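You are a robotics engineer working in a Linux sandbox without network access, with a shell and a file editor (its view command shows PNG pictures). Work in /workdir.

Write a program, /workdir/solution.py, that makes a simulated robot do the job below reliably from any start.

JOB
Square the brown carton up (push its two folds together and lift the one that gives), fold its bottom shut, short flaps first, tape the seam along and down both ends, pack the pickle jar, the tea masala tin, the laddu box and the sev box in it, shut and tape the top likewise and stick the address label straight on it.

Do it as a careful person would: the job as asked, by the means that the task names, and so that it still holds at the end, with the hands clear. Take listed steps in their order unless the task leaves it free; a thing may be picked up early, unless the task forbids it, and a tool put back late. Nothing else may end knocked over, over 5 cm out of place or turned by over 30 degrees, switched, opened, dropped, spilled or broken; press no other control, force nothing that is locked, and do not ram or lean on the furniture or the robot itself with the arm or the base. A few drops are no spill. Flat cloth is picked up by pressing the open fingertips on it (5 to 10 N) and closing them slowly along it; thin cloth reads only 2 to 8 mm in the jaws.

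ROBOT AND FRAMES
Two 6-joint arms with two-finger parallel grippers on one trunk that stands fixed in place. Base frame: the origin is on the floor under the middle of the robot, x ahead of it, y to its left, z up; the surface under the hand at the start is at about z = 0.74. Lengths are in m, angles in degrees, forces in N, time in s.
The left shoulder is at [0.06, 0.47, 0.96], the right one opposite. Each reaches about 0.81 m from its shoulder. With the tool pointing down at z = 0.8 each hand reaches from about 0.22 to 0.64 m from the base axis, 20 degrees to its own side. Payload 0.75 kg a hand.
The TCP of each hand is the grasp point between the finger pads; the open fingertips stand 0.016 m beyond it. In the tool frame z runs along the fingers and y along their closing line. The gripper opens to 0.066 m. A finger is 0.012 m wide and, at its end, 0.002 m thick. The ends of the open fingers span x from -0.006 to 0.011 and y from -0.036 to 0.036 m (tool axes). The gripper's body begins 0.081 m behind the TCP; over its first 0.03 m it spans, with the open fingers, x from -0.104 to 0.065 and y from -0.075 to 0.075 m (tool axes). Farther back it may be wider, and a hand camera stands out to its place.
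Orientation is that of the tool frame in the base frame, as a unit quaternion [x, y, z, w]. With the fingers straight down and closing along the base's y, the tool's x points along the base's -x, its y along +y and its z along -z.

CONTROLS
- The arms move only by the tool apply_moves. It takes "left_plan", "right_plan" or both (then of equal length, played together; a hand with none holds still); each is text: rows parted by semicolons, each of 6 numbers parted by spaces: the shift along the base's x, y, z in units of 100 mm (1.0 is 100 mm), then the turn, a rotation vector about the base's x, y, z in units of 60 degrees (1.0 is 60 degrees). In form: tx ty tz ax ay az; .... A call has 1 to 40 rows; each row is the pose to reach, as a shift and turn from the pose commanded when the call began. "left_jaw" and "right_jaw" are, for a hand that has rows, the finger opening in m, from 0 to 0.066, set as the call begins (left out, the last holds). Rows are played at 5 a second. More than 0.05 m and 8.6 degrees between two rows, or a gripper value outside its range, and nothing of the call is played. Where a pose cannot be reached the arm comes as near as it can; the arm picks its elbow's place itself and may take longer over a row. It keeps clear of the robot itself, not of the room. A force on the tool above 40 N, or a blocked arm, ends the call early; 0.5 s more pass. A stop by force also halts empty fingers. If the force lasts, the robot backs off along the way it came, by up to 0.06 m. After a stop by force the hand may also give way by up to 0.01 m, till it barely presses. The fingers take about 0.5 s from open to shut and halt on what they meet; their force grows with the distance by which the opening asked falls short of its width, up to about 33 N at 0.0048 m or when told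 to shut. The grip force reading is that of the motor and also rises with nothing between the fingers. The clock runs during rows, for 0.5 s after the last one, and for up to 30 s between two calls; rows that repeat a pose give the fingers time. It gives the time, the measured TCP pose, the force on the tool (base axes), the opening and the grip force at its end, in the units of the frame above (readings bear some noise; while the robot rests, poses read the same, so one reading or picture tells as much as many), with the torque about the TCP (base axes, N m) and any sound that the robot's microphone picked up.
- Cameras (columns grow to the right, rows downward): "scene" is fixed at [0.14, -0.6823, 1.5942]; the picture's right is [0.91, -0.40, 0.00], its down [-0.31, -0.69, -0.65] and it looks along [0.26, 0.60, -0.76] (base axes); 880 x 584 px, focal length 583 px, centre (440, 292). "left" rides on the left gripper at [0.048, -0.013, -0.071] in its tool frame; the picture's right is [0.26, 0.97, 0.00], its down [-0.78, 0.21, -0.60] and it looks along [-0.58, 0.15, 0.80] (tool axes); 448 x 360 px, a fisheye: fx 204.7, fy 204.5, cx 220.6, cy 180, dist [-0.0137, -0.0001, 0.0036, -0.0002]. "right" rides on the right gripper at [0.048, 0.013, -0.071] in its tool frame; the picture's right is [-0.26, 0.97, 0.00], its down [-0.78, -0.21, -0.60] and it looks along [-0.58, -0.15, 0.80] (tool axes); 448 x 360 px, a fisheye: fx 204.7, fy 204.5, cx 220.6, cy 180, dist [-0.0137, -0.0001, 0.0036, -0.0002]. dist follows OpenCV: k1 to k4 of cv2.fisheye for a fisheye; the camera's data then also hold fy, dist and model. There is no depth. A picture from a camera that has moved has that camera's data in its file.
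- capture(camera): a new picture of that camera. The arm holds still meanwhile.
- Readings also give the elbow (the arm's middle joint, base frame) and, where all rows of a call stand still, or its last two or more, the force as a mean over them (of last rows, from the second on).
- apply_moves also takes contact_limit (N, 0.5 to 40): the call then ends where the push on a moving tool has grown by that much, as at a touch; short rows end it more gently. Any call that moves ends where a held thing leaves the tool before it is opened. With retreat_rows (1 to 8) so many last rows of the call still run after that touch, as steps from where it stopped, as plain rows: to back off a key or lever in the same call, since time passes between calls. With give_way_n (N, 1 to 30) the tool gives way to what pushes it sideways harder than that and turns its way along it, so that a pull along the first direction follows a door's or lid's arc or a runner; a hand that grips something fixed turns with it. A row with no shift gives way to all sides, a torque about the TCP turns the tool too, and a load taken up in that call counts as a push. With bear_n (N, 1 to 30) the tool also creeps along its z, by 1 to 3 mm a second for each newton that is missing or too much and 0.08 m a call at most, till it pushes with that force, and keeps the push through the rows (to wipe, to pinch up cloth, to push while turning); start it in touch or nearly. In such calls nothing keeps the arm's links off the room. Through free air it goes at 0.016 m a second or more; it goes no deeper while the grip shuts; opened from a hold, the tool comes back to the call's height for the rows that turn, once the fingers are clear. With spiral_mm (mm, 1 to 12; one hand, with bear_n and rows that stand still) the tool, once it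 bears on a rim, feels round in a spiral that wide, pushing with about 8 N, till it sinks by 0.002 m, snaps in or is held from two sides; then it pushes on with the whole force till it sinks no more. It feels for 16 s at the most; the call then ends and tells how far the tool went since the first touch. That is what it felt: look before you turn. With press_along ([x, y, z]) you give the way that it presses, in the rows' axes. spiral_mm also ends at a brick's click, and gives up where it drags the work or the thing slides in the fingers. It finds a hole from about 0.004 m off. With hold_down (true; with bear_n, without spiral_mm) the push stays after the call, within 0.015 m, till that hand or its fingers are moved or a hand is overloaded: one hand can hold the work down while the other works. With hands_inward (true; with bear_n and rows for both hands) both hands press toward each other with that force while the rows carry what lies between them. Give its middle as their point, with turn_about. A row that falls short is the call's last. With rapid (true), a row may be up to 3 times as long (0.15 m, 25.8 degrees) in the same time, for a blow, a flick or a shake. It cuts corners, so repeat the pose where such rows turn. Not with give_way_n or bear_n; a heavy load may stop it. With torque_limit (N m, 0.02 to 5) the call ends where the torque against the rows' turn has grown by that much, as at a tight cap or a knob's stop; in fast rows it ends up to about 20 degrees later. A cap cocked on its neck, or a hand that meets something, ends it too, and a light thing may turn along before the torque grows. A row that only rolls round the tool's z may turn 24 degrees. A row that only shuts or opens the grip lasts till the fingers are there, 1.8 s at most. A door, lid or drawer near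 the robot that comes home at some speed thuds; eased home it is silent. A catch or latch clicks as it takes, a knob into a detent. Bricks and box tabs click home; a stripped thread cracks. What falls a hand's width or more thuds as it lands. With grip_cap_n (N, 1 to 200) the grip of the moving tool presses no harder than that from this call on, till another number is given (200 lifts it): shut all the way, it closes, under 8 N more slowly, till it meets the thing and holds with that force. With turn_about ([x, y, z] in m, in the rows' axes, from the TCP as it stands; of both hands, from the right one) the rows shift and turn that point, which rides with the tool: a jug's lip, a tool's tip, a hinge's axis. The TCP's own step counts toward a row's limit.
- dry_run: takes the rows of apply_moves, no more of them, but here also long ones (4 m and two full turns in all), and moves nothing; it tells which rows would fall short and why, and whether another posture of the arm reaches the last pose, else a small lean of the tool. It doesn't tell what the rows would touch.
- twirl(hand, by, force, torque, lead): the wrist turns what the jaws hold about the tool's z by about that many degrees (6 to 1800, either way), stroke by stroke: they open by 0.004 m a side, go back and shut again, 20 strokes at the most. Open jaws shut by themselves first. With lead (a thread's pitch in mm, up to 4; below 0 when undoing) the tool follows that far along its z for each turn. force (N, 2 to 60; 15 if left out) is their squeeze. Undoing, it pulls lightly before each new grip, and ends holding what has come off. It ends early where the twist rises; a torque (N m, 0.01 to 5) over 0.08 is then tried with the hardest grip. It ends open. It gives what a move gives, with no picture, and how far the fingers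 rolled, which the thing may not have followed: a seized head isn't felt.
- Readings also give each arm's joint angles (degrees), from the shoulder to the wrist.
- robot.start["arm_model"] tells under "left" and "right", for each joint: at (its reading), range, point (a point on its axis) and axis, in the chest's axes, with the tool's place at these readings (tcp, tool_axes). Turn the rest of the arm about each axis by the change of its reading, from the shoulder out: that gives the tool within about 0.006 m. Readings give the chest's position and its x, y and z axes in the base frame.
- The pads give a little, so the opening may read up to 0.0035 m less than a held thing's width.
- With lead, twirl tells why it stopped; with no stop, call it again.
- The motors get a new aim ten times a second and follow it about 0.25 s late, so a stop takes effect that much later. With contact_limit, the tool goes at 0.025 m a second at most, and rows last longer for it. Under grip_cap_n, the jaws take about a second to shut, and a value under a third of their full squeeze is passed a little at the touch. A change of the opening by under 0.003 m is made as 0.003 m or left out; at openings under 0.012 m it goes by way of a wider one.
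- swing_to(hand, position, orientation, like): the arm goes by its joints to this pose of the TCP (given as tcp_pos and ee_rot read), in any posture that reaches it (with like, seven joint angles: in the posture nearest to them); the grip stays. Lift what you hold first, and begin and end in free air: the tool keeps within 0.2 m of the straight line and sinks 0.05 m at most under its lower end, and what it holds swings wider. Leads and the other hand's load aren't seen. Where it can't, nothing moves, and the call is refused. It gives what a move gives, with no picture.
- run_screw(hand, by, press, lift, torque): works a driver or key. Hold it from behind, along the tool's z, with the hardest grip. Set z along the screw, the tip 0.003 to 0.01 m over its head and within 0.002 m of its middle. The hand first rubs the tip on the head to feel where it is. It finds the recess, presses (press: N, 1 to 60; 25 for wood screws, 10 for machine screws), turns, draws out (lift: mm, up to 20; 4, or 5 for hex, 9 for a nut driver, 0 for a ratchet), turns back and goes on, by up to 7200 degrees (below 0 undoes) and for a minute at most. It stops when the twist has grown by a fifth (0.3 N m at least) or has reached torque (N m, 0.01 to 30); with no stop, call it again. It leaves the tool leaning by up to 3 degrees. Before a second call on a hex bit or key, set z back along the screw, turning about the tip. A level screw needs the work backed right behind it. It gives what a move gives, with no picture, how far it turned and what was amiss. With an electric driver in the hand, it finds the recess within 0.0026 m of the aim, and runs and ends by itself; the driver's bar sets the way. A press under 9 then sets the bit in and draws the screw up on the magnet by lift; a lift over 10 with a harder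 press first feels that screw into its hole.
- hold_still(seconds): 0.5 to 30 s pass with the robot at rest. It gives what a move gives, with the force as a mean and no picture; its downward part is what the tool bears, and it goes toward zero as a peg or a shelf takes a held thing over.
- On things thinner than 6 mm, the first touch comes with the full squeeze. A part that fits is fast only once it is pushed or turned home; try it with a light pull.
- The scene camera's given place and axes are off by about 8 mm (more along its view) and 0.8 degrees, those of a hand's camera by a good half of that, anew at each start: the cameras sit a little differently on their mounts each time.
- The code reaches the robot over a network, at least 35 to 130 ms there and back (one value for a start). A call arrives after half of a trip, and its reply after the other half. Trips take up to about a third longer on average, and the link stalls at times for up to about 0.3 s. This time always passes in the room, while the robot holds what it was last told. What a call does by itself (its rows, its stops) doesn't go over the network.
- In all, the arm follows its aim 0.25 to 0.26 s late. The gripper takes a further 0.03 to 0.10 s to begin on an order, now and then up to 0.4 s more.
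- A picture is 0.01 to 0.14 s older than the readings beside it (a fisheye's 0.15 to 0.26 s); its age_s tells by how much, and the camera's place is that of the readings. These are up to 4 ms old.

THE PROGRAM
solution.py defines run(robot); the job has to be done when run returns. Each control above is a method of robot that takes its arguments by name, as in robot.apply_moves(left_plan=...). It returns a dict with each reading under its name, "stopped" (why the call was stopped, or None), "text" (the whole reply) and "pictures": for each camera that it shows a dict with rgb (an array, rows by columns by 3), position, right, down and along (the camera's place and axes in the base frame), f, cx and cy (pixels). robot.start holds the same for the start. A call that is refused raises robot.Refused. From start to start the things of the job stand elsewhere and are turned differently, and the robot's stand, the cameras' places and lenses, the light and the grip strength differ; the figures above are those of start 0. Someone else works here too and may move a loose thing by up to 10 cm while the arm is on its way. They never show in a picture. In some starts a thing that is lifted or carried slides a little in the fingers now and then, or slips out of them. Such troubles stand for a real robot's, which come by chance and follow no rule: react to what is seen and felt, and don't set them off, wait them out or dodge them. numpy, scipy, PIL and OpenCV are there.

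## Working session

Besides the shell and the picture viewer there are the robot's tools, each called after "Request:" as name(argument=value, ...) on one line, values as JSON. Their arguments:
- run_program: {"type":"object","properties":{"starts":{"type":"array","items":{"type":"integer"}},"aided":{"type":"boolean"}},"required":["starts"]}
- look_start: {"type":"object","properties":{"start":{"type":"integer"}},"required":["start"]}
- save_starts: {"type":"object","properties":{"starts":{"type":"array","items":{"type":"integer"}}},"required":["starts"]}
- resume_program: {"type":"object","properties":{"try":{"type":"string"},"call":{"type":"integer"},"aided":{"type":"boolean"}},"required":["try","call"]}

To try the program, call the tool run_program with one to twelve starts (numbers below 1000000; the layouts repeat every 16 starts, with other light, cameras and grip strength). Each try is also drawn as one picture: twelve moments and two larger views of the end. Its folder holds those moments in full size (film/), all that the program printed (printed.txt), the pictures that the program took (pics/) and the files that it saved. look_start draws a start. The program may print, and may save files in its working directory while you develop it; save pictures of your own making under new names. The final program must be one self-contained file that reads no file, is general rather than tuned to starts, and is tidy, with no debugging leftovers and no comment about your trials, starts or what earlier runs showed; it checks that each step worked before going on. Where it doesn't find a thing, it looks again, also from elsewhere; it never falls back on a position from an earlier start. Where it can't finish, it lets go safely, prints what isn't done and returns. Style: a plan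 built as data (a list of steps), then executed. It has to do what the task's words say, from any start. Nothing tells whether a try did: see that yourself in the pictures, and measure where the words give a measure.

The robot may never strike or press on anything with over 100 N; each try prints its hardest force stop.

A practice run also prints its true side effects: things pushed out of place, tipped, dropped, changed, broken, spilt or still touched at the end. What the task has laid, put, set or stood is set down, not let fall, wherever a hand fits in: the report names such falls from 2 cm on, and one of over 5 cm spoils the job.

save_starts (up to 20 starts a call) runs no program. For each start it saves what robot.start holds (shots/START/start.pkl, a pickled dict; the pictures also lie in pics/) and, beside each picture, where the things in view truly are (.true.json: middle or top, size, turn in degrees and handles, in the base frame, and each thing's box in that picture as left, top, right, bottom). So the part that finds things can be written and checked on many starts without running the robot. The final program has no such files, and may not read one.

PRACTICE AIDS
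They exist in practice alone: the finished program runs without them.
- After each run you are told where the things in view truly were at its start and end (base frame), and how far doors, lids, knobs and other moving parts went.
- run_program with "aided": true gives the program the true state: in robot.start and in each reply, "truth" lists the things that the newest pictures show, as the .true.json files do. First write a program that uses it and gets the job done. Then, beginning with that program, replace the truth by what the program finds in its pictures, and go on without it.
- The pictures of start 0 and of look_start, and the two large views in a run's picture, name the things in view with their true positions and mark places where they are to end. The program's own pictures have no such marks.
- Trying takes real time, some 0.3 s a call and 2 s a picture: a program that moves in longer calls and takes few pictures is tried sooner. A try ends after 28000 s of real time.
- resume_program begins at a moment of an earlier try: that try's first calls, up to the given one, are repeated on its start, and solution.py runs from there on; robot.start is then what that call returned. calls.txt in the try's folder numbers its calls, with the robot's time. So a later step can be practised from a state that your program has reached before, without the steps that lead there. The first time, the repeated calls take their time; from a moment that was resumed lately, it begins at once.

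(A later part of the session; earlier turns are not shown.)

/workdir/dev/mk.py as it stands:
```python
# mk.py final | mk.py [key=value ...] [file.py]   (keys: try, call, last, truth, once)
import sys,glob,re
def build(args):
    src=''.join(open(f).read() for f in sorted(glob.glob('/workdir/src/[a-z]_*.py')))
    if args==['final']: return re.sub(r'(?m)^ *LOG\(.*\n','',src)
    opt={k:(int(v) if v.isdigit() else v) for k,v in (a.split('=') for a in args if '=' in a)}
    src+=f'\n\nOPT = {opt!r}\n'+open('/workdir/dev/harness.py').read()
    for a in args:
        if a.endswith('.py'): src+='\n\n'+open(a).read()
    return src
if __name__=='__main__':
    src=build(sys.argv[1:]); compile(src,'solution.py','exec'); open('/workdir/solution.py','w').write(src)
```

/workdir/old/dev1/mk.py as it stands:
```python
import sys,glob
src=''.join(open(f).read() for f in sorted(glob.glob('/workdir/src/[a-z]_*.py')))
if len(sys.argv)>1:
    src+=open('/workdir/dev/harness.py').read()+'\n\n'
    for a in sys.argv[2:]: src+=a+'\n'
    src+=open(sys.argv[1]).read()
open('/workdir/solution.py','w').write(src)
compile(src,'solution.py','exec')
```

```bash
cd /workdir; cat src/l_tape.py
```

```text
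# ---------------------------------------------------------------- taping

# The gun's frame lies on its roller's axis, x toward its nose. In the hand its nose sinks till its tail finds a rest.
GUN_GRIP = tool(vec(-0.19, 0.034, -0.004), turn(Y, -48) @ -Z, -Y)
SUNK_GRIP = GUN_GRIP.turned(Y, -5).shifted(-0.003 * Z)
GUN_ROLL = vec(-0.11, 0.06, 0)
GUN_BALLS = np.array([(0, 0, z, 0.014) for z in (-0.014, 0.014)] + [(-0.037, 0.005, z, 0.022) for z in (-0.008, 0.008)]
                     + [(-0.11 + 0.028 * c, 0.06 + 0.028 * s, 0, 0.031) for c, s in map(cos_sin, range(0, 360, 60))]
                     + [(x, 0.005, -0.015, 0.018) for x in (-0.07, -0.1, -0.13, -0.16)]
                     + [(x, 0.034, 0, 0.017) for x in (-0.18, -0.215, -0.25, -0.284)])

# Where the roller is sent, along the seam and above the hinges, and the gun's lean. What lies inside the carton gives the push.
TO_FIRST_END = ((0.14, -0.042, -12),)
UP_FIRST_END = ((0.12, -0.042, -12), (0.078, -0.042, -12), (0.078, -0.049, -12), (0.078, 0.0, -12), (0.122, -0.008, -10))
ONTO_SEAM = ((0.125, 0.024, -3), (0.092, 0.024, 3), (0.09, -0.008, 4), (0.04, -0.008, 6))
ALONG_SEAM = ((0.0, -0.008, 8), (-0.05, -0.009, 10), (-0.1, -0.009, 12))
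ROUND_LAST_EDGE = ((-0.1, 0.026, 20), (-0.12, 0.026, 45), (-0.138, 0.018, 60), (-0.135, -0.011, 65), (-0.106, -0.011, 65),
                   (-0.096, 0.005, 65), (-0.135, -0.002, 65))
DOWN_LAST_END = ((-0.135, -0.02, 65), (-0.096, -0.02, 65), (-0.096, -0.042, 65))
CUT = ((-0.098, -0.045, 52), (-0.098, -0.048, 42), (-0.1, -0.05, 34), (-0.15, -0.05, 42))


def gun_way(carton, stops, grip):
    poses = []
    for x, z, lean in stops:
        nose = turn(Y, -lean) @ -Z
        poses.append(carton.top @ Pose((x, 0, z), np.column_stack([nose, np.cross(-Y, nose), -Y])) @ grip)
    return poses


def pressing(carton, x, y, heights, *form):
    """A hand's way down onto a point of the carton's top."""
    return [tips_at(carton.top @ vec(x, y, z), attitude(*form)) for z in heights]


def drawn_gun(job, place):
    """The room that the hand has at the gun's handle, and the place to which its jaws turn the gun for that."""
    def legs(hand, yaw):
        return [Leg([place.turned(Z, yaw, place @ GUN_ROLL) @ GUN_GRIP], 0.062, ignore=(GUN, "table"))]
    room, (yaw,) = job.ranked("right", [(yaw,) for yaw in range(-10, 11, 5)], legs, lambda yaw: 5e-4 * abs(yaw))[0]
    return room, place.turned(Z, yaw, place @ GUN_ROLL)


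def bring_to_tape(job):
    """Carries the carton to where the gun can be led over its whole seam and down both ends."""
    start = job.carton
    stops = TO_FIRST_END + ONTO_SEAM[::3] + ALONG_SEAM[2:] + ROUND_LAST_EDGE[1:3] + DOWN_LAST_END[::2] + CUT[2:]

    def worth(carton):
        room = min(job.carton_room(carton), AMPLE)
        if room > 0:
            job.note_carton(carton)
            job.note_let_go("right")
            room = min(room, drawn_gun(job, job.places[GUN])[0] + 0.003)
            job.load["right"] = np.c_[SUNK_GRIP.inv() @ GUN_BALLS[:, :3], GUN_BALLS[:, 3]]
            room = min(room, job.room("right", [Leg(gun_way(carton, stops, SUNK_GRIP), 0.022, ignore=PANELS + (GUN,))]))
        return min(room, 0.015) - 0.05 * np.hypot(carton.x - 0.375, carton.y + 0.06)
    end = max((start.but(x=x, y=y, yaw=yaw, left=0.0, right=0.0) for x, y, yaw in product(
        np.arange(0.33, 0.43, 0.015), np.arange(-0.11, 0.04, 0.02), range(-50, -19, 6))), key=worth)
    LOG('  station', np.round(end[:3], 3), round(worth(end), 4))
    job.note_let_go("right")
    job.note_carton(start)
    carry(job, end)


def take_gun(job):
    found = job.find(GUN)
    room, place = drawn_gun(job, found)
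    LOG('  draw', round(room, 4), round(place.gap(found)[1]))
    if room < CRAMPED:
        raise Failure("the hand has no room at the gun")
    job.travel(right=(place @ GUN_GRIP).shifted(0.07 * Z), jaws={"right": 0.062}, rest=2)
    place = job.confirm(GUN) @ found.inv() @ place
    grip = place @ GUN_GRIP
    job.move(right=grip.shifted(0.03 * Z), rest=1)
    job.move(right=grip, speed=0.05, rest=1)
    job.move(jaws={"right": 0.0}, rest=5, free=False)
    if not 0.017 < job.width("right") < 0.027:
        raise Failure("the gun's handle was missed")
    job.homes.setdefault(GUN, place)
    job.note_held("right", GUN, SUNK_GRIP, GUN_BALLS)
    job.move(right=grip.shifted(0.07 * Z), speed=0.06, rest=2)


def gun_in_hand(job):
    """The tool's pose in the frame of the gun that it holds, as its camera shows it."""
    expected = job.pose("right") @ job.held["right"][1].inv()
    pose, quality = find_held(job.view("right"), GUN, expected, GUN_GRIP.p, vec(0.008, 0.002, 0.006, 0.02, 0.06, 0.01))
    if job.width("right") < 0.015:
        raise Failure("the gun has slipped out of the hand")
    if quality > 0.4:
        job.note_held("right", GUN, pose.inv() @ job.pose("right"), GUN_BALLS)
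    LOG('  grip', (GUN_GRIP.to(job.held["right"][1]) * np.repeat([1000, 57.3], 3)).round(1), round(quality, 2), job.width("right"))
    return job.held["right"][1]


def put_gun_back(job):
    """Lays the gun where it was found, and takes it up again if it comes to lie elsewhere."""
    home = job.homes[GUN]
    for _ in range(3):
        if not job.holds(GUN):
            take_gun(job)
        job.travel(right=(home @ GUN_GRIP).shifted(0.06 * Z), speed=0.15, spin=30, rest=2)
        grip = home @ Pose((gun_in_hand(job).p[0], *GUN_GRIP.p[1:]), GUN_GRIP.R)
        job.move(right=grip.shifted(0.03 * Z), speed=0.05, rest=1)
        with suppress(Slipped):
            job.move(right=grip, speed=0.025, rest=1, free=False)
        job.move(jaws={"right": 0.055}, rest=3)
        job.note_let_go("right")
        job.move(right=grip.shifted(0.08 * Z), rest=2)
        place, quality = find_thing([job.view("right")], GUN, home)
        job.note_thing(GUN, place if quality > 0.4 else job.find(GUN))
        place = job.places[GUN]
        if np.linalg.norm(place @ GUN_ROLL - home @ GUN_ROLL) < 0.02 and place.gap(home)[1] < 10:
            return job.homes.pop(GUN)
    raise Failure("the gun won't lie where it did")


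def tape_seam(job):
    """Lays one strip up one end, along the seam and down the other end, while the left hand holds the carton."""
    carton = job.carton
    shut = carton.shut()

    def lead(stops, free=False):
        job.move(right=gun_way(carton, stops, job.held["right"][1]), speed=0.05, spin=20, rest=1, free=free)

    def sweep(stops):
        return job.sweep("right", Leg(gun_way(carton, stops, job.held["right"][1]), 0.022))
    take_gun(job)
    job.travel(right=gun_way(carton, TO_FIRST_END, gun_in_hand(job))[0], speed=0.15, spin=30, rest=2)
    gun_in_hand(job)

    def hold(hand, x, *form):
        return [Leg(pressing(carton, x, 0, (0.075, 0.03, 0.0), *form), 0.066, PANELS, FLAPS)]
    forms = attitudes(-carton.top.R[:, 0], (20, 30, 40, 50), [0], (0, 180))
    x, *form = job.choose("left", [(x, *form) for x in (-0.01, -0.03) for form in forms], hold,
                          beside=sweep(UP_FIRST_END[-2:] + ONTO_SEAM))
    holding = pressing(carton, x, 0, (0.075, 0.03, -0.012), *form)
    job.travel(left=holding[0], jaws={"left": 0.066}, rest=1)
    job.move(left=holding[1:], speed=0.05, rest=1, free=False)
    job.note_carton(shut)
    lead(TO_FIRST_END, free=True)
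    lead(UP_FIRST_END)
    lead(ONTO_SEAM)

    def anchor(hand, x, *form):
        down = pressing(carton, x, 0.052, [0.006], *form)[0]
        return [Leg([down.ahead(-0.05), down], 0.04, PANELS)]
    forms = product(carton.yaw + np.arange(60, 121, 15), (25, 35, 45, 55), [0], (0, 180))
    x, *form = job.choose("left", [(x, *form) for form in forms for x in (-0.04, 0.0, 0.04)], anchor,
                          beside=sweep(ONTO_SEAM[-1:] + ALONG_SEAM + ROUND_LAST_EDGE[1::2] + CUT[2:3]))
    anchoring = anchor("left", x, *form)[0].poses
    job.move(left=holding[1], speed=0.06)
    job.travel(left=anchoring[0], jaws={"left": 0.04}, speed=0.15)
    job.move(left=[anchoring[1].shifted(0.006 * Z), anchoring[1].shifted(-0.016 * Z)], speed=0.05, rest=1, free=False)
    for stops in (ALONG_SEAM, ROUND_LAST_EDGE, DOWN_LAST_END, CUT):
        lead(stops)
    job.move(left=anchoring[::-1], speed=0.06)
    job.park("left")
    job.back_off("right")
    put_gun_back(job)
    job.look(shut)
    bare = bare_spots(job)
    if len(bare) > min(job.attempt, 2) or any(abs(spot) < 0.15 for spot in bare):
        job.note_carton(carton.but(x=job.carton.x, y=job.carton.y, yaw=job.carton.yaw))
        raise Failure("the tape has gaps")


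def tape_contrast(view, carton, spot):
    """How clearly a picture shows tape at a distance from the seam's middle; NaN if it doesn't show the spot."""
    down = max(abs(spot) - LENGTH / 2 - BOARD, 0)
    middle = carton.top @ vec(spot - np.sign(spot) * down, 0, BOARD / 2 - down)
    along, across, up = carton.top.R.T
    along, normal = (up, np.sign(spot) * along) if down else (along, up)
    offsets = np.array([(-0.038, -0.032), (-0.016, -0.01), (0.01, 0.016), (0.032, 0.038)])
    pixels = view.project(middle + offsets[..., None, None] * across + np.outer((-0.003, 0, 0.003), along))
    if unit(view.pose.p - middle) @ normal < 0.3 or not view.shows(pixels).all():
        return np.nan
    red, _, blue = (sample(view.rgb[..., i].astype(float), pixels).mean((1, 2)) for i in range(3))
    if blue[[0, 3]].max() > 215:
        return np.nan
    changes = [min(values[1] - values[0], values[2] - values[3]) for values in (np.log(red / (blue + 1)), np.log(blue + 1))]
    return max(changes)


def bare_spots(job):
    """The places along the seam and down the ends where pictures show card and none shows tape."""
    carton = job.carton
    views = job.views + [job.peek(hand, carton.top @ vec(end * 0.109, 0, -0.02), carton.yaw + swing, 38, 0.2)
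                         for hand, end, swing in (("left", -1, -15), ("right", 1, 140))]
    half = np.r_[np.arange(0.009, 0.1, 0.018), 0.121, 0.139, 0.158]
    contrasts = {spot: np.fmax.reduce([tape_contrast(view, carton, spot) for view in views]) for spot in np.r_[-half[::-1], half]}
    LOG('  tape', np.round(list(contrasts.values()), 2))
    return [spot for spot, contrast in contrasts.items() if contrast < 0.06]
```

```bash
cd /workdir; for s in 0 2 3 6 7 10 11 12; do echo "--- $s"; grep -h "^!!\|^ *!!" runs/078_start$s/printed.txt | cut -c1-230; done; cat dev/lg
```

```text
--- 0
--- 2
--- 3
--- 6
--- 7
--- 10
--- 11
--- 12
#!/bin/bash
# lg RUN [START] : condensed log
for d in /workdir/runs/$(printf %03d $((10#$1)))_start${2:-*}; do echo "# $(basename $d)"; grep -v "${V:- mv\|vantage}" $d/log.txt | cut -c1-${W:-170}; done
```

```bash
cd /workdir; for s in 0 2 3 6 7 10 11 12; do echo "--- $s"; grep -h "!!\|^==" runs/078_start$s/log.txt | awk '/^==/{h=$0;next}{if(h){print h;h=""};print}' | cut -c1-210; done
```

```text
--- 0
== 7 tape the bottom [140] sim 297 real 451
!! [149] attempt 0 Failure("the right arm can't follow its path") [('tape_seam', 1955), ('travel', 538), ('_spied', 2504), ('move', 429), ('_paced', 602)]
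!! [174] attempt 1 Failure('a move was out of reach') [('tape_seam', 1955), ('travel', 538), ('_spied', 2504), ('move', 434), ('_play', 633)]
!! [177] recovery 2 Failure('a move was stopped in row 3 (right hand): the arm was blocked') [('withdraw', 2262), ('back_off', 526), ('_spied', 2504), ('move', 434), ('_play', 633)]
!! [182] recovery 3 Failure('a move was stopped in row 6 (right hand): the arm was blocked') [('withdraw', 2267), ('put_gun_back', 1928), ('travel', 538), ('_spied', 2504), ('move', 434), ('_play', 633)]
!! [185] recovery 4 Failure('a move was stopped in row 3 (right hand): the arm was blocked') [('withdraw', 2262), ('back_off', 526), ('_spied', 2504), ('move', 434), ('_play', 633)]
--- 2
== 5 fold the bottom's short flaps [119] sim 222 real 336
!! [122] attempt 0 Failure("the carton isn't where it was") [('fold_short_flaps', 1750), ('push_flaps', 1741), ('confirm_carton', 1245)]
== 6 fold the bottom's long flaps [139] sim 263 real 398
!! [149] attempt 0 Failure('a move was stopped in row 14 (right hand): the force on the tool passed its limit at 46 N (the readings are from after the stop)') [('fold_long_flaps', 1814), ('push_long_flap', 1781
!! [157] attempt 1 Failure('the hands have no room') [('fold_long_flaps', 1799), ('choose_pair', 513)]
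!! [165] attempt 2 Failure('the hands have no room') [('fold_long_flaps', 1799), ('choose_pair', 513)]
!! [173] attempt 3 Failure('the hands have no room') [('fold_long_flaps', 1799), ('choose_pair', 513)]
!! [181] attempt 4 Failure('the hands have no room') [('fold_long_flaps', 1799), ('choose_pair', 513)]
--- 3
== 4 bring the carton to the tape gun for its bottom [91] sim 160 real 252
!! [94] attempt 0 Failure("the carton isn't where it was") [('bring_to_tape', 1888), ('carry', 1616), ('confirm_carton', 1245)]
!! [105] attempt 1 Failure("the carton isn't where it was") [('bring_to_tape', 1888), ('carry', 1616), ('confirm_carton', 1245)]
== 7 tape the bottom [153] sim 304 real 456
!! [157] attempt 0 Failure("the tape gun isn't where it was") [('tape_seam', 1954), ('take_gun', 1898), ('confirm', 1235)]
!! [169] attempt 1 Failure("the tape gun isn't where it was") [('tape_seam', 1954), ('take_gun', 1898), ('confirm', 1235)]
!! [181] attempt 2 Failure("the tape gun isn't where it was") [('tape_seam', 1954), ('take_gun', 1898), ('confirm', 1235)]
!! [193] attempt 3 Failure("the tape gun isn't where it was") [('tape_seam', 1954), ('take_gun', 1898), ('confirm', 1235)]
!! [205] attempt 4 Failure("the tape gun isn't where it was") [('tape_seam', 1954), ('take_gun', 1898), ('confirm', 1235)]
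--- 6
== 7 tape the bottom [143] sim 293 real 461
!! [152] attempt 0 Failure("the right arm can't follow its path") [('tape_seam', 1955), ('travel', 538), ('_spied', 2504), ('move', 429), ('_paced', 602)]
!! [177] attempt 1 Failure('a move was out of reach') [('tape_seam', 1955), ('travel', 538), ('_spied', 2504), ('move', 434), ('_play', 633)]
!! [180] recovery 2 Failure('a move was stopped in row 3 (right hand): the arm was blocked') [('withdraw', 2262), ('back_off', 526), ('_spied', 2504), ('move', 434), ('_play', 633)]
!! [185] recovery 3 Failure('a move was stopped in row 4 (right hand): the arm was blocked') [('withdraw', 2267), ('put_gun_back', 1928), ('travel', 538), ('_spied', 2504), ('move', 434), ('_play', 633)]
!! [188] recovery 4 Failure('a move was stopped in row 3 (right hand): the arm was blocked') [('withdraw', 2262), ('back_off', 526), ('_spied', 2504), ('move', 434), ('_play', 633)]
--- 7
== 3 stand it bottom up [84] sim 145 real 221
!! [99] attempt 0 Failure("the carton isn't where it was") [('stand_up', 1639), ('carry', 1616), ('confirm_carton', 1245)]
!! [110] attempt 1 Failure("the carton isn't where it was") [('stand_up', 1639), ('carry', 1616), ('confirm_carton', 1245)]
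== 6 fold the bottom's long flaps [163] sim 316 real 470
!! [166] attempt 0 Failure("the carton isn't where it was") [('fold_long_flaps', 1805), ('confirm_carton', 1245)]
== 9 stand it on its bottom [250] sim 536 real 800
!! [253] attempt 0 Failure("the carton isn't where it was") [('stand_up', 1639), ('carry', 1616), ('confirm_carton', 1245)]
!! [264] attempt 1 Failure("the carton isn't where it was") [('stand_up', 1639), ('carry', 1616), ('confirm_carton', 1245)]
== 11 spread the long flaps [293] sim 630 real 943
!! [296] attempt 0 Failure("the carton isn't where it was") [('spread_flaps', 1756), ('push_flaps', 1741), ('confirm_carton', 1245)]
== 17 raise the long flaps [383] sim 798 real 1139
!! [386] attempt 0 Failure("the carton isn't where it was") [('raise_flaps', 1762), ('push_flaps', 1741), ('confirm_carton', 1245)]
!! [397] attempt 1 Failure("the carton isn't where it was") [('raise_flaps', 1762), ('push_flaps', 1741), ('confirm_carton', 1245)]
== 19 bring the carton to the tape gun for its top [423] sim 870 real 1230
!! [426] attempt 0 Failure("the carton isn't where it was") [('bring_to_tape', 1888), ('carry', 1616), ('confirm_carton', 1245)]
!! [437] attempt 1 Failure("the carton isn't where it was") [('bring_to_tape', 1888), ('carry', 1616), ('confirm_carton', 1245)]
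== 23 stick the label on [525] sim 1116 real 1612
!! [542] attempt 0 Failure('a move was out of reach') [('stick_label', 2198), ('lay_label', 2174), ('_spied', 2504), ('move', 434), ('_play', 633)]
--- 10
== 3 stand it bottom up [89] sim 151 real 226
!! [92] attempt 0 Failure("the carton isn't where it was") [('stand_up', 1638), ('carry', 1616), ('confirm_carton', 1245)]
!! [115] attempt 1 Failure("the carton isn't where it was") [('stand_up', 1639), ('carry', 1616), ('confirm_carton', 1245)]
== 7 tape the bottom [175] sim 353 real 513
!! [185] attempt 0 Failure('a move was out of reach') [('tape_seam', 1955), ('travel', 538), ('_spied', 2504), ('move', 434), ('_play', 633)]
!! [188] recovery 1 Failure('a move was stopped in row 3 (right hand): the arm was blocked') [('withdraw', 2262), ('back_off', 526), ('_spied', 2504), ('move', 434), ('_play', 633)]
== 9 stand it on its bottom [254] sim 540 real 785
!! [257] attempt 0 Failure("the carton isn't where it was") [('stand_up', 1639), ('carry', 1616), ('confirm_carton', 1245)]
!! [268] attempt 1 Failure("the carton isn't where it was") [('stand_up', 1639), ('carry', 1616), ('confirm_carton', 1245)]
== 10 spread the short flaps [288] sim 617 real 898
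!! [291] attempt 0 Failure("the carton isn't where it was") [('spread_flaps', 1756), ('push_flaps', 1741), ('confirm_carton', 1245)]
!! [302] attempt 1 Failure("the carton isn't where it was") [('spread_flaps', 1756), ('push_flaps', 1741), ('confirm_carton', 1245)]
!! [319] attempt 2 Failure("the flaps don't stay spread") [('spread_flaps', 1758)]
!! [336] attempt 3 Failure("the flaps don't stay spread") [('spread_flaps', 1758)]
!! [353] attempt 4 Failure("the flaps don't stay spread") [('spread_flaps', 1758)]
--- 11
== 6 fold the bottom's long flaps [122] sim 230 real 345
!! [132] attempt 0 Failure('a move was stopped in row 14 (right hand): the force on the tool passed its limit at 47 N (the readings are from after the stop)') [('fold_long_flaps', 1814), ('push_long_flap', 1781
!! [136] recovery 1 Slipped('a move was stopped in row 5 (left hand): the held thing left the tool') [('withdraw', 2265), ('park', 1250), ('travel', 538), ('_spied', 2504), ('move', 434), ('_play', 633)]
== 7 tape the bottom [163] sim 332 real 497
!! [172] attempt 0 Failure("the right arm can't follow its path") [('tape_seam', 1955), ('travel', 538), ('_spied', 2504), ('move', 429), ('_paced', 602)]
!! [196] attempt 1 Failure("the right arm can't follow its path") [('tape_seam', 1955), ('travel', 538), ('_spied', 2504), ('move', 429), ('_paced', 602)]
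!! [220] attempt 2 Failure("the right arm can't follow its path") [('tape_seam', 1955), ('travel', 538), ('_spied', 2504), ('move', 429), ('_paced', 602)]
!! [244] attempt 3 Failure("the right arm can't follow its path") [('tape_seam', 1955), ('travel', 538), ('_spied', 2504), ('move', 429), ('_paced', 602)]
!! [268] attempt 4 Failure("the right arm can't follow its path") [('tape_seam', 1955), ('travel', 538), ('_spied', 2504), ('move', 429), ('_paced', 602)]
--- 12
== 6 fold the bottom's long flaps [122] sim 226 real 344
!! [132] attempt 0 Failure('a move was stopped in row 14 (right hand): the force on the tool passed its limit at 48 N (the readings are from after the stop)') [('fold_long_flaps', 1814), ('push_long_flap', 1781
== 7 tape the bottom [159] sim 323 real 490
!! [168] attempt 0 Failure("the right arm can't follow its path") [('tape_seam', 1955), ('travel', 538), ('_spied', 2504), ('move', 429), ('_paced', 602)]
!! [192] attempt 1 Failure("the right arm can't follow its path") [('tape_seam', 1955), ('travel', 538), ('_spied', 2504), ('move', 429), ('_paced', 602)]
!! [216] attempt 2 Failure("the right arm can't follow its path") [('tape_seam', 1955), ('travel', 538), ('_spied', 2504), ('move', 429), ('_paced', 602)]
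!! [240] attempt 3 Failure("the right arm can't follow its path") [('tape_seam', 1955), ('travel', 538), ('_spied', 2504), ('move', 429), ('_paced', 602)]
!! [264] attempt 4 Failure("the right arm can't follow its path") [('tape_seam', 1955), ('travel', 538), ('_spied', 2504), ('move', 429), ('_paced', 602)]
```

```bash
cd /workdir; cat src/k_flaps.py src/j_carry.py
```

```text
# ---------------------------------------------------------------- folding the flaps

# Where a fingertip goes: the flap's angle, the distance from its hinge and the height over the middle of its board.
RAISE = ((0, 0.055, 0.006), (8, 0.055, 0.006))
FOLD_SHORT = RAISE + ((35, 0.055, 0.006), (60, 0.048, 0.006), (90, 0.035, 0.006), (110, 0.034, 0.004), (126, 0.034, 0.001))
FOLD_OVER_GOODS = FOLD_SHORT[:5] + ((95, 0.034, 0.004), (100, 0.034, 0.001))
FOLD_LONG = RAISE + ((40, 0.055, 0.006), (65, 0.05, 0.006), (90, 0.04, 0.004), (90, 0.04, 0.001))
SPREAD = ((0, 0.052, -0.006), (-30, 0.05, -0.006), (-60, 0.048, -0.006), (-90, 0.045, -0.006))


def stroke(carton, wall, stops, along, *form):
    """A hand's way through stops, from just behind the flap as it stands."""
    angle = getattr(carton, wall)
    if stops == SPREAD:
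        stops = ((max(angle, 0) + 14, 0.088, -0.006), (max(angle, 0) + 12, 0.06, -0.006)) + stops
    else:
        c, s = cos_sin(min(angle, 0))
        stops = ((0, FLAP * c + 0.02, 0.024 - FLAP * s), (0, 0.05 * c, 0.024 - FLAP * s)) + stops
    R = attitude(*form)
    return [tips_at(carton.flap(wall, angle) @ vec(along, height, radius), R).ahead(0.004) for angle, radius, height in stops]


def push_flaps(job, walls, stops, leans, seconds, back, right_jaws=0.0):
    """Both hands push opposite flaps through their stops, hold them there and go back through some of the stops.

    Open jaws keep both fingertips on their flap, so that the carton can't turn away."""
    carton = job.carton
    walls, stops, jaws = (dict(zip(HANDS, pair)) for pair in (walls, stops, (0.0, right_jaws)))

    def legs(hand, *form):
        way = stroke(carton, walls[hand], stops[hand], 0.0, *form)
        return [Leg(way[:1], jaws[hand]), Leg(way, jaws[hand], PANELS, [wall + " flap" for wall in walls.values()])]
    forms = job.choose_pair({hand: attitudes(carton.panel(walls[hand]).R[:, 1], leans, *([0], (0, 180)) if jaws[hand] else ())
                             for hand in HANDS}, legs)
    ways = {hand: legs(hand, *forms[hand])[1].poses for hand in HANDS}
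    job.travel(**{hand: ways[hand][0] for hand in HANDS}, jaws=jaws, rest=2)
    job.confirm_carton(*HANDS)
    job.move(**{hand: ways[hand][1:] for hand in HANDS}, speed=0.06, free=False)
    job.wait(seconds)
    job.move(**{hand: [way[i] for i in back] + [way[back[-1]].ahead(-0.05)] for hand, way in ways.items()}, speed=0.1)
    return job.look(carton.but(**{walls[hand]: 0.58 * stops[hand][-1][0] for hand in HANDS}), carton)


def fold_short_flaps(job):
    left = FOLD_OVER_GOODS if job.carton.under else FOLD_SHORT
    carton = push_flaps(job, ("left", "right"), (left, FOLD_SHORT), (-5, 5, 15, 25), 6, (6, 5))
    if min(carton.left, carton.right) < 48:
        raise Failure("the short flaps don't stay folded")


def spread_flaps(job, *walls):
    carton = push_flaps(job, walls, (SPREAD, SPREAD), (-10, 0, 10, 20, 30), 2, (4, 3), 0.066)
    if max(getattr(carton, wall) for wall in walls) > -30:
        raise Failure("the flaps don't stay spread")


def raise_flaps(job, *walls):
    carton = push_flaps(job, walls, (RAISE, RAISE), (-15, -5, 5, 15, 25), 2, (2,))
    if min(getattr(carton, wall) for wall in walls) < -28:
        raise Failure("the flaps don't stay up")


def wedge(carton, tilt, sway, flip, across):
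    """The way of the open right hand that holds both short flaps down, one by a tip and one by a flank."""
    R = turn(X, sway) @ turn(Y, tilt)
    return [carton.top @ tool(vec(x, across, z) + R @ vec(0.034, 0, 0.016), R @ -Z, R @ X * flip)
            for x, z in ((-0.062, 0.085), (-0.062, 0.04), (-0.049, -0.007))]


def push_long_flap(job, hand, wall, alongs):
    """Pushes a long flap shut and keeps the finger on it. Returns the way back."""
    def legs(hand, *option):
        return [Leg(stroke(job.carton, wall, FOLD_LONG, *option), 0.0, PANELS, [wall + " flap"])]
    options = [(along, *form) for along in alongs for form in attitudes(job.carton.panel(wall).R[:, 1], (5, 15, 25, 35))]
    way = legs(hand, *job.choose(hand, options, legs, lambda along, *form: 0.1 * abs(along)))[0].poses
    job.travel(**{hand: way[0]}, jaws={hand: 0.0}, rest=1)
    job.move(**{hand: way[1:]}, speed=0.06, rest=1, free=False)
    job.note_carton(job.carton.but(**{wall: 90.0}))
    return way[6:2:-1] + [way[3].ahead(-0.03)]


def fold_long_flaps(job):
    """With the short flaps held down, the far flap is brought over them; then both long flaps are creased shut."""
    if min(job.carton.left, job.carton.right) < 48:
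        fold_short_flaps(job)
    carton = job.carton
    arc = [carton.toward(carton.but(far=50.0), share) for share in np.linspace(0, 1, 5)]

    def legs(hand, *option):
        if hand == "right":
            return [Leg(wedge(carton, *option), 0.066, ignore=("left flap", "right flap"))]
        return [Leg([pinch(step, "far", *option, away=away)], width, ignore=FLAPS[1:])
                for step, away, width in ((arc[0], 1, 0.03), (arc[0], 0, 0.03), (arc[-1], 0, 0.004))]
    job.solids["far flap"] = [step.solids()[PANELS.index("far flap")] for step in arc]
    options = job.choose_pair({"left": product(range(-60, 61, 15), (1, -1), (-0.08, -0.06)),
                               "right": product((24, 28), range(-30, 31, 5), (1, -1), (-0.03, -0.02, -0.01, 0))}, legs)
    job.note_carton(carton)
    grips = [pinch(step, "far", *options["left"]) for step in arc]
    holding = wedge(carton, *options["right"])
    job.travel(left=grips[0].ahead(-0.045), right=holding[0], jaws={"left": 0.03, "right": 0.066}, rest=2)
    job.confirm_carton(*HANDS)
    job.move(left=grips[0], speed=0.05, rest=1)
    job.move(jaws={"left": 0.0}, rest=4, free=False)
    if job.width("left") < 0.0012:
        raise Failure("the far flap was missed")
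    job.move(right=holding[1:], speed=0.06, rest=1, free=False)
    job.move(left=grips[1:], spin=20, rest=1, free=False)
    job.move(right=holding[1::-1], speed=0.08)
    job.note_carton(arc[-1].but(left=88.0, right=88.0))
    right = push_long_flap(job, "right", "near", (0.02, 0.0, -0.02, -0.04))
    job.move(left=grips[2], jaws={"left": 0.03}, rest=1)
    job.move(left=grips[2].ahead(-0.085))
    job.note_carton(job.carton.but(far=27.0))
    left = push_long_flap(job, "left", "far", (0.0, -0.02, -0.04, -0.06))
    job.wait(6)
    job.move(left=left, right=right, speed=0.08)
    carton = job.look(carton.but(near=51.0, far=51.0, left=80.0, right=80.0))
    if min(carton.near, carton.far) < 40:
        raise Failure("the long flaps don't stay folded")


# ---------------------------------------------------------------- carrying and turning the carton

def pinch(carton, wall, slant, flip, along, depth=0.016, away=0.0):
    """The tool's pose with its pads on a flap, the hand slanting along the hinge. An away of 1 draws it off the flap."""
    return carton.flap(wall) @ tool(vec(along, 0, FLAP - depth), turn(Y, slant) @ -Z, Y * flip).ahead(-away * (0.024 + 1.3 * depth))


def lifted(start, end, lift):
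    return [start.toward(end, share).but(lift=lift * min(1, 8 * share, 8 * (1 - share))) for share in np.linspace(0, 1, 17)]


def free_spot(job, carton, xs, ys):
    """The carton at that one of the places where it has room, the first of each being the handiest."""
    return max((carton.but(x=x, y=y) for x, y in product(xs, ys)),
               key=lambda c: min(job.carton_room(c), 0.02) - 0.2 * np.hypot(c.x - xs[0], c.y - ys[0]))


def lying_spot(job, carton):
    return free_spot(job, carton.but(yaw=-90.0), (0.435, 0.45), (0.0, 0.02, -0.02, 0.04, -0.04))


def carrying(job, end):
    """The room that the hands have to carry the carton by its short flaps, their grips and the carton's way."""
    start = job.carton
    way = [start.toward(start.but(left=0.0, right=0.0), share) for share in (0, 0.33, 0.67)]
    way += lifted(start.but(left=0.0, right=0.0), end.but(left=0.0, right=0.0), 0.015)

    def legs(hand, *option):
        poses = [pinch(carton, hand, *option) for carton in way[:1] + way[3::2]]
        return [Leg([pinch(start, hand, *option, 1), poses[0]], 0.03, [hand + " flap"]), Leg(poses, 0.0, ignore=PANELS)]
    options = product(range(-60, 61, 10), (1, -1), (-0.03, -0.015, 0, 0.015, 0.03), (0.016, 0.007)[:1 + bool(start.roll)])
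    return *job.best_pair(options, legs, lambda slant, flip, along, depth: 0.1 * abs(along) + 0.3 * (0.016 - depth)), way


def carry(job, end):
    """Takes the carton by its two short flaps and sets it down elsewhere."""
    start = job.carton
    room, grips, way = carrying(job, end)
    if room < CRAMPED:
        raise Failure("the hands have no room to carry the carton")

    def hands(carton, away=0.0):
        return {hand: pinch(carton, hand, *grips[hand], away) for hand in HANDS}
    job.travel(**hands(start, 1), jaws=dict.fromkeys(HANDS, 0.034), rest=2)
    job.confirm_carton(*HANDS)
    job.move(**hands(start, 0.8), speed=0.06, rest=1)
    job.move(**hands(start), speed=0.05, rest=1)
    job.move(jaws=dict.fromkeys(HANDS, 0.0), rest=4, free=False)
    if min(map(job.width, HANDS)) < 0.0012:
        raise Failure("a short flap was missed")
    job.guesses.append(way[-1])
    job.move(**{hand: [hands(carton)[hand] for carton in way] for hand in HANDS}, speed=0.08, spin=25, rest=1, free=False)
    job.note_carton(way[-1])
    job.move(jaws=dict.fromkeys(HANDS, 0.03), rest=3)
    job.back_off(*HANDS)
    carton = job.look(way[-1], start)
    if carton.roll != end.roll or carton.pose.gap(way[-1].pose)[0] > 0.025 or abs(carton.yaw - end.yaw) > 10:
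        raise Failure("the carton isn't where it was to be set")


def stand_up(job):
    """Stands the carton, working end up, clear of the goods and yet with all of it in the left arm's reach."""
    y = np.clip(min(job.places[name].p[1] for name in GOODS) - 0.225, -0.03, 0.01)
    x = min(0.375, 0.39 + 1.7 * y)
    end = free_spot(job, job.carton.but(roll=0.0, yaw=-90.0), (x, x - 0.015, x + 0.015), (y, y - 0.02, y + 0.02))
    if job.carton.roll and carrying(job, end)[0] < 0.003:
        carry(job, lying_spot(job, job.carton))
    carry(job, end)


def hug(carton, hand, splay, slant, flip, gap):
    """The tool's pose with open jaws astride a near upright edge, the edge of one pad on the end wall."""
    near = -X * SIDE[hand]
    c, s = cos_sin(splay)
    along = -(Y * s + near * c) * cos_sin(slant)[0] - Z * cos_sin(slant)[1]
    pose = tool(near * 0.041 + Y * (BOARD / 2 + gap) + Z * 0.008, along, (near * s - Y * c) * flip)
    return carton.panel(hand) @ pose @ Pose((0.006 * np.sign(pose.R[1, 0]), 0.033 * flip, -0.016))


def hugging(job):
    """The room that the hands have to take the carton between them and lay it down, their grips and the carton's way."""
    start = job.carton
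    way = lifted(start, lying_spot(job, start.but(roll=-90.0)), 0.008)

    def legs(hand, *option):
        return [Leg([hug(start, hand, *option, 0.008).ahead(-0.04), hug(start, hand, *option, 0)], 0.066, PANELS),
                Leg([hug(carton, hand, *option, -0.016) for carton in way[::2]], 0.066, ignore=PANELS)]
    return *job.best_pair(product((45, 50, 55), range(20, 51, 5), (1, -1)), legs,
                          lambda splay, slant, flip: 1e-4 * (abs(splay - 55) + abs(slant - 35))), way


def shove(job, distance):
    """Pushes the standing carton toward its far side with the open right hand."""
    carton, wall = job.carton, job.carton.panel("near")

    def legs(hand, *form):
        way = [tips_at(wall @ vec(0, out, -0.035), attitude(*form)) for out in (0.025, 0.007 - distance)]
        return [Leg(way[:1], 0.066), Leg(way, 0.066, ignore=PANELS)]
    way = legs("right", *job.choose("right", attitudes(wall.R[:, 1], (25, 35, 45), [0], (0, 180)), legs))[1].poses
    job.travel(right=way[0], jaws={"right": 0.066}, rest=1)
    job.move(right=way[1], speed=0.05, rest=1)
    job.move(right=way[0])
    x, y, _ = carton.pose @ (distance * Y)
    job.look(carton.but(x=x, y=y))


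def tip_over(job):
    """Takes the carton between both hands and lays it down, its taped end away from the robot."""
    if job.carton.roll:
        return
    room, grips, way = hugging(job)
    if room < 0.004:
        shove(job, 0.05)
        room, grips, way = hugging(job)
    if room < CRAMPED:
        raise Failure("the hands have no room to tip the carton over")
    start, end = way[0], way[-1]
    job.guesses += [end.flipped(), end.but(roll=0.0)]

    def hands(carton, gap, back=0.0):
        return {hand: hug(carton, hand, *grips[hand], gap).ahead(-back) for hand in HANDS}
    job.travel(**hands(start, 0.008, 0.04), jaws=dict.fromkeys(HANDS, 0.066), rest=2)
    job.confirm_carton(*HANDS)
    job.move(**hands(start, 0.008), speed=0.05, rest=1)
    job.move(**hands(start, -0.016), speed=0.03, rest=2, free=False)
    job.move(**{hand: [hands(carton, -0.016)[hand] for carton in way] for hand in HANDS}, speed=0.07, spin=25, rest=1, free=False)
    job.move(**hands(end, 0.008), speed=0.05)
    job.note_carton(end.flipped())
    job.back_off(*HANDS)
    if job.look(end.flipped(), start.toward(end.but(roll=0.0), 0.3)).roll == 0:
        raise Failure("the carton did not tip over")
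```

```bash
cd /workdir; V="vantage" W=260 dev/lg 78 6 | sed -n '/== 7/,/attempt 0/p'; V="vantage" W=260 dev/lg 78 11 | sed -n '/== 6/,/attempt 0/p'
```

```text
== 7 tape the bottom [143] sim 293 real 461
   mv 144 ('r', [-1, -2, -5, 0, 0, 0], [-5, -1, -1])
  find [145] tape gun [ 631. -361.] -7.4 q0.79 0.2s err [ -6. -24.] -4.4
  draw 0.0174 0
   mv 146 ('r', [-3, 0, 4, -1, 2, 0], [2, 2, -2])
  find [147] tape gun [ 634. -358.] -4.5 q0.74 0.1s err [ -2. -21.] -1.5
   mv 148 ('r', [0, -1, 1, 0, 0, -1], [1, 1, 1])
   mv 149 ('r', [1, 0, 0, 0, 0, 0], [-2, -2, 2])
   mv 150 ('r', [1, 1, 0, 0, 0, 0], [-3, -1, 4])
   mv 151 ('r', [-4, 0, -8, -1, 1, 1], [3, 3, -7])
  held [152] tape gun [-1.  1.  2. -1. -0.  0.] q0.78 true [-0. 21.  6. -0. -2.  2.]
  grip [ 0.9 -0.8 -4.2  0.7 -4.8 -0.2] 0.78 0.0218
   path right [ 19.  56.  11.  32.  90. -32.] 0.0
!! [152] attempt 0 Failure("the right arm can't follow its path") [('tape_seam', 1955), ('travel', 538), ('_spied', 2504), ('move', 429), ('_paced', 602)]
== 6 fold the bottom's long flaps [122] sim 230 real 345
  choose fold_long_flaps 0.0008 [((0.0182), (-45, 1, -0.08), ''), ((0.0008), (24, 15, 1, -0.01), '<4 L0@2 ball38 far flap>')]
   mv 123 ('l', [-2, 2, -1, 1, 0, 0], [0, 0, 1]) ('r', [1, -2, -2, -2, 1, 0], [-4, -4, -1])
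  track [125] (380 -73 -32.6 th91.0 n0 f0 l72 r72 R0) q0.69 0.2s true (387 -64 -31.8 th89.4 n1 f0 l76 r72 R0)
   mv 126 ('l', [1, 0, 1, 0, 0, 0], [-4, 3, 1])
   mv 127 ('l', [0, -1, 0, 0, 0, 0], [-1, 3, 1])
   mv 128 ('r', [-5, 3, 4, 0, 0, 0], [-2, 2, 4])
   mv 129 ('l', [1, -1, 2, 0, 0, 0], [0, 5, 2])
   mv 130 ('r', [-1, 1, 0, -1, 0, 0], [-1, 0, -3])
  choose push_long_flap right 0.0194 (0.0, (-122.68809873756138), 15, 15, 135) 
   mv 131 ('r', [1, -1, 3, -1, 2, 1], [-3, -3, -2])
  [132] stopped: stopped in row 14 (right hand): the force on the tool passed its limit at 47 N (the readings are from after the stop); the commanded pose is now the measured one
!! [132] attempt 0 Failure('a move was stopped in row 14 (right hand): the force on the tool passed its limit at 47 N (the readings are from after the stop)') [('fold_long_flaps', 1814), ('push_long_flap', 1781), ('_spied', 2504), ('move', 434), ('_play', 633)
```

```bash
cd /workdir; for s in 0 3 6 7 10 11 12; do echo "-- $s"; grep -h "station\|  draw" runs/078_start$s/log.txt | head -3; V="vantage\| mv" W=200 dev/lg 78 $s | awk '/== 7 tape/{print last; exit} /track/{last=$0}'; grep -h "  grip\|path right" runs/078_start$s/log.txt | head -2; done; cat dev/off.py | head -120
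```

```text
-- 0
  station [  0.405  -0.07  -32.   ] 0.0134
  draw 0.0142 5
  draw 0.017 0
  track [140] (419 -82 -23.7 th87.3 n48 f57 l87 r90 R0) q0.54 1.2s true (419 -79 -25.4 th88.4 n53 f47 l88 r88 R0)
  grip [-0.3 -0.3 -2.   0.6 -3.2 -0.4] 0.72 0.0218
   path right [ 19.  56.  11.  35.  91. -35.] 0.0
-- 3
  station [  0.375  -0.07  -32.   ] 0.0145
  station [  0.375  -0.07  -32.   ] 0.0145
  station [  0.375  -0.07  -32.   ] 0.0145
  track [153] (394 -79 -26.1 th91.6 n51 f54 l87 r90 R0) q0.58 1.3s true (385 -76 -26.2 th90.9 n53 f51 l88 r88 R0)
-- 6
  station [  0.405  -0.07  -32.   ] 0.0134
  draw 0.0174 0
  draw 0.0174 0
  track [143] (422 -73 -27.6 th88.9 n51 f66 l84 r87 R0) q0.51 1.3s true (420 -59 -27.7 th89.2 n53 f51 l88 r87 R0)
  grip [ 0.9 -0.8 -4.2  0.7 -4.8 -0.2] 0.78 0.0218
   path right [ 19.  56.  11.  32.  90. -32.] 0.0
-- 7
  station [  0.375  -0.07  -32.   ] 0.0145
  draw 0.0168 0
  station [  0.39  -0.07 -32.  ] 0.0141
  track [193] (388 -75 -26.7 th91.2 n51 f54 l84 r81 R0) q0.55 1.7s true (383 -74 -26.7 th90.7 n53 f50 l87 r88 R0)
  grip [ 0.2 -0.  -4.  -0.  -4.9  0.4] 0.9 0.0219
  grip [ 0.   0.5 -4.6 -0.2 -4.8  0.3] 0.79 0.0219
-- 10
  station [  0.375  -0.07  -32.   ] 0.0145
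  draw 0.015 0
  draw 0.0168 0
  track [175] (389 -74 -30.8 th91.2 n51 f48 l87 r87 R0) q0.62 1.4s true (388 -72 -31.4 th90.1 n52 f49 l87 r87 R0)
  grip [ 4.7  0.1 -5.   1.3 -4.4  0.6] 0.78 0.0216
  grip [ 3.1 -0.5 -3.6  0.2 -2.7  0.1] 0.84 0.0216
-- 11
  station [  0.375  -0.07  -32.   ] 0.0144
  draw 0.0116 10
  draw 0.0166 0
  track [163] (288 43 -7.2 th89.9 n51 f51 l78 r81 R0) q0.57 1.1s true (292 51 -6.3 th90.3 n53 f51 l87 r87 R0)
  grip [-2.7 -0.3  0.7  0.5 -3.6 -0.4] 0.82 0.0217
   path right [ 38.  54.  16.  28.  88. -32.] 0.0005
-- 12
  station [  0.36  -0.03 -26.  ] 0.0119
  draw 0.0104 10
  draw 0.0077 5
  track [159] (333 -22 -11.7 th91.7 n51 f51 l81 r87 R0) q0.74 1.2s true (337 -25 -11.9 th91.3 n53 f52 l88 r88 R0)
  grip [-3.3  0.2 -3.  -0.  -5.3 -0. ] 0.83 0.0217
   path right [ 30.  51.  17.  28.  94. -38.] 0.0007
from util import *
import mk
G={'__name__':'x'}; exec(mk.build([]),G); G['LOG']=lambda *a:None; globals().update({k:v for k,v in G.items() if not k.startswith('__')})
def state(run,n):
    job=G['_live'](pickle.load(open(rundir(run)+f'/state_{n}.pkl','rb')))['job']; job.state={h+'_width':0.066 for h in HANDS}; return job
def fakejob(n):
    job=G['_live'](pickle.load(open(f'/workdir/tmp/fake/{n}/job.pkl','rb')))['job']; job.state={h+'_width':0.066 for h in HANDS}; return job
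def logged(run):
    f=open(rundir(run)+'/log.pkl','rb'); out={}
    while True:
        try: e=pickle.load(f)
        except EOFError: return out
        out[e['n']]=e
def contacts(job,hand,k=4):
    q=job.joints(hand)+job.errors[hand].values[:6]; b=job.balls(hand,[q])[0]; out=[]
    for name,solids in job.solids.items():
        for s in solids:
            d=s.distance(b[:,:3])-b[:,3]; out.append((round(d.min()*1000),name,int(d.argmin())))
    return sorted(out)[:k]
```

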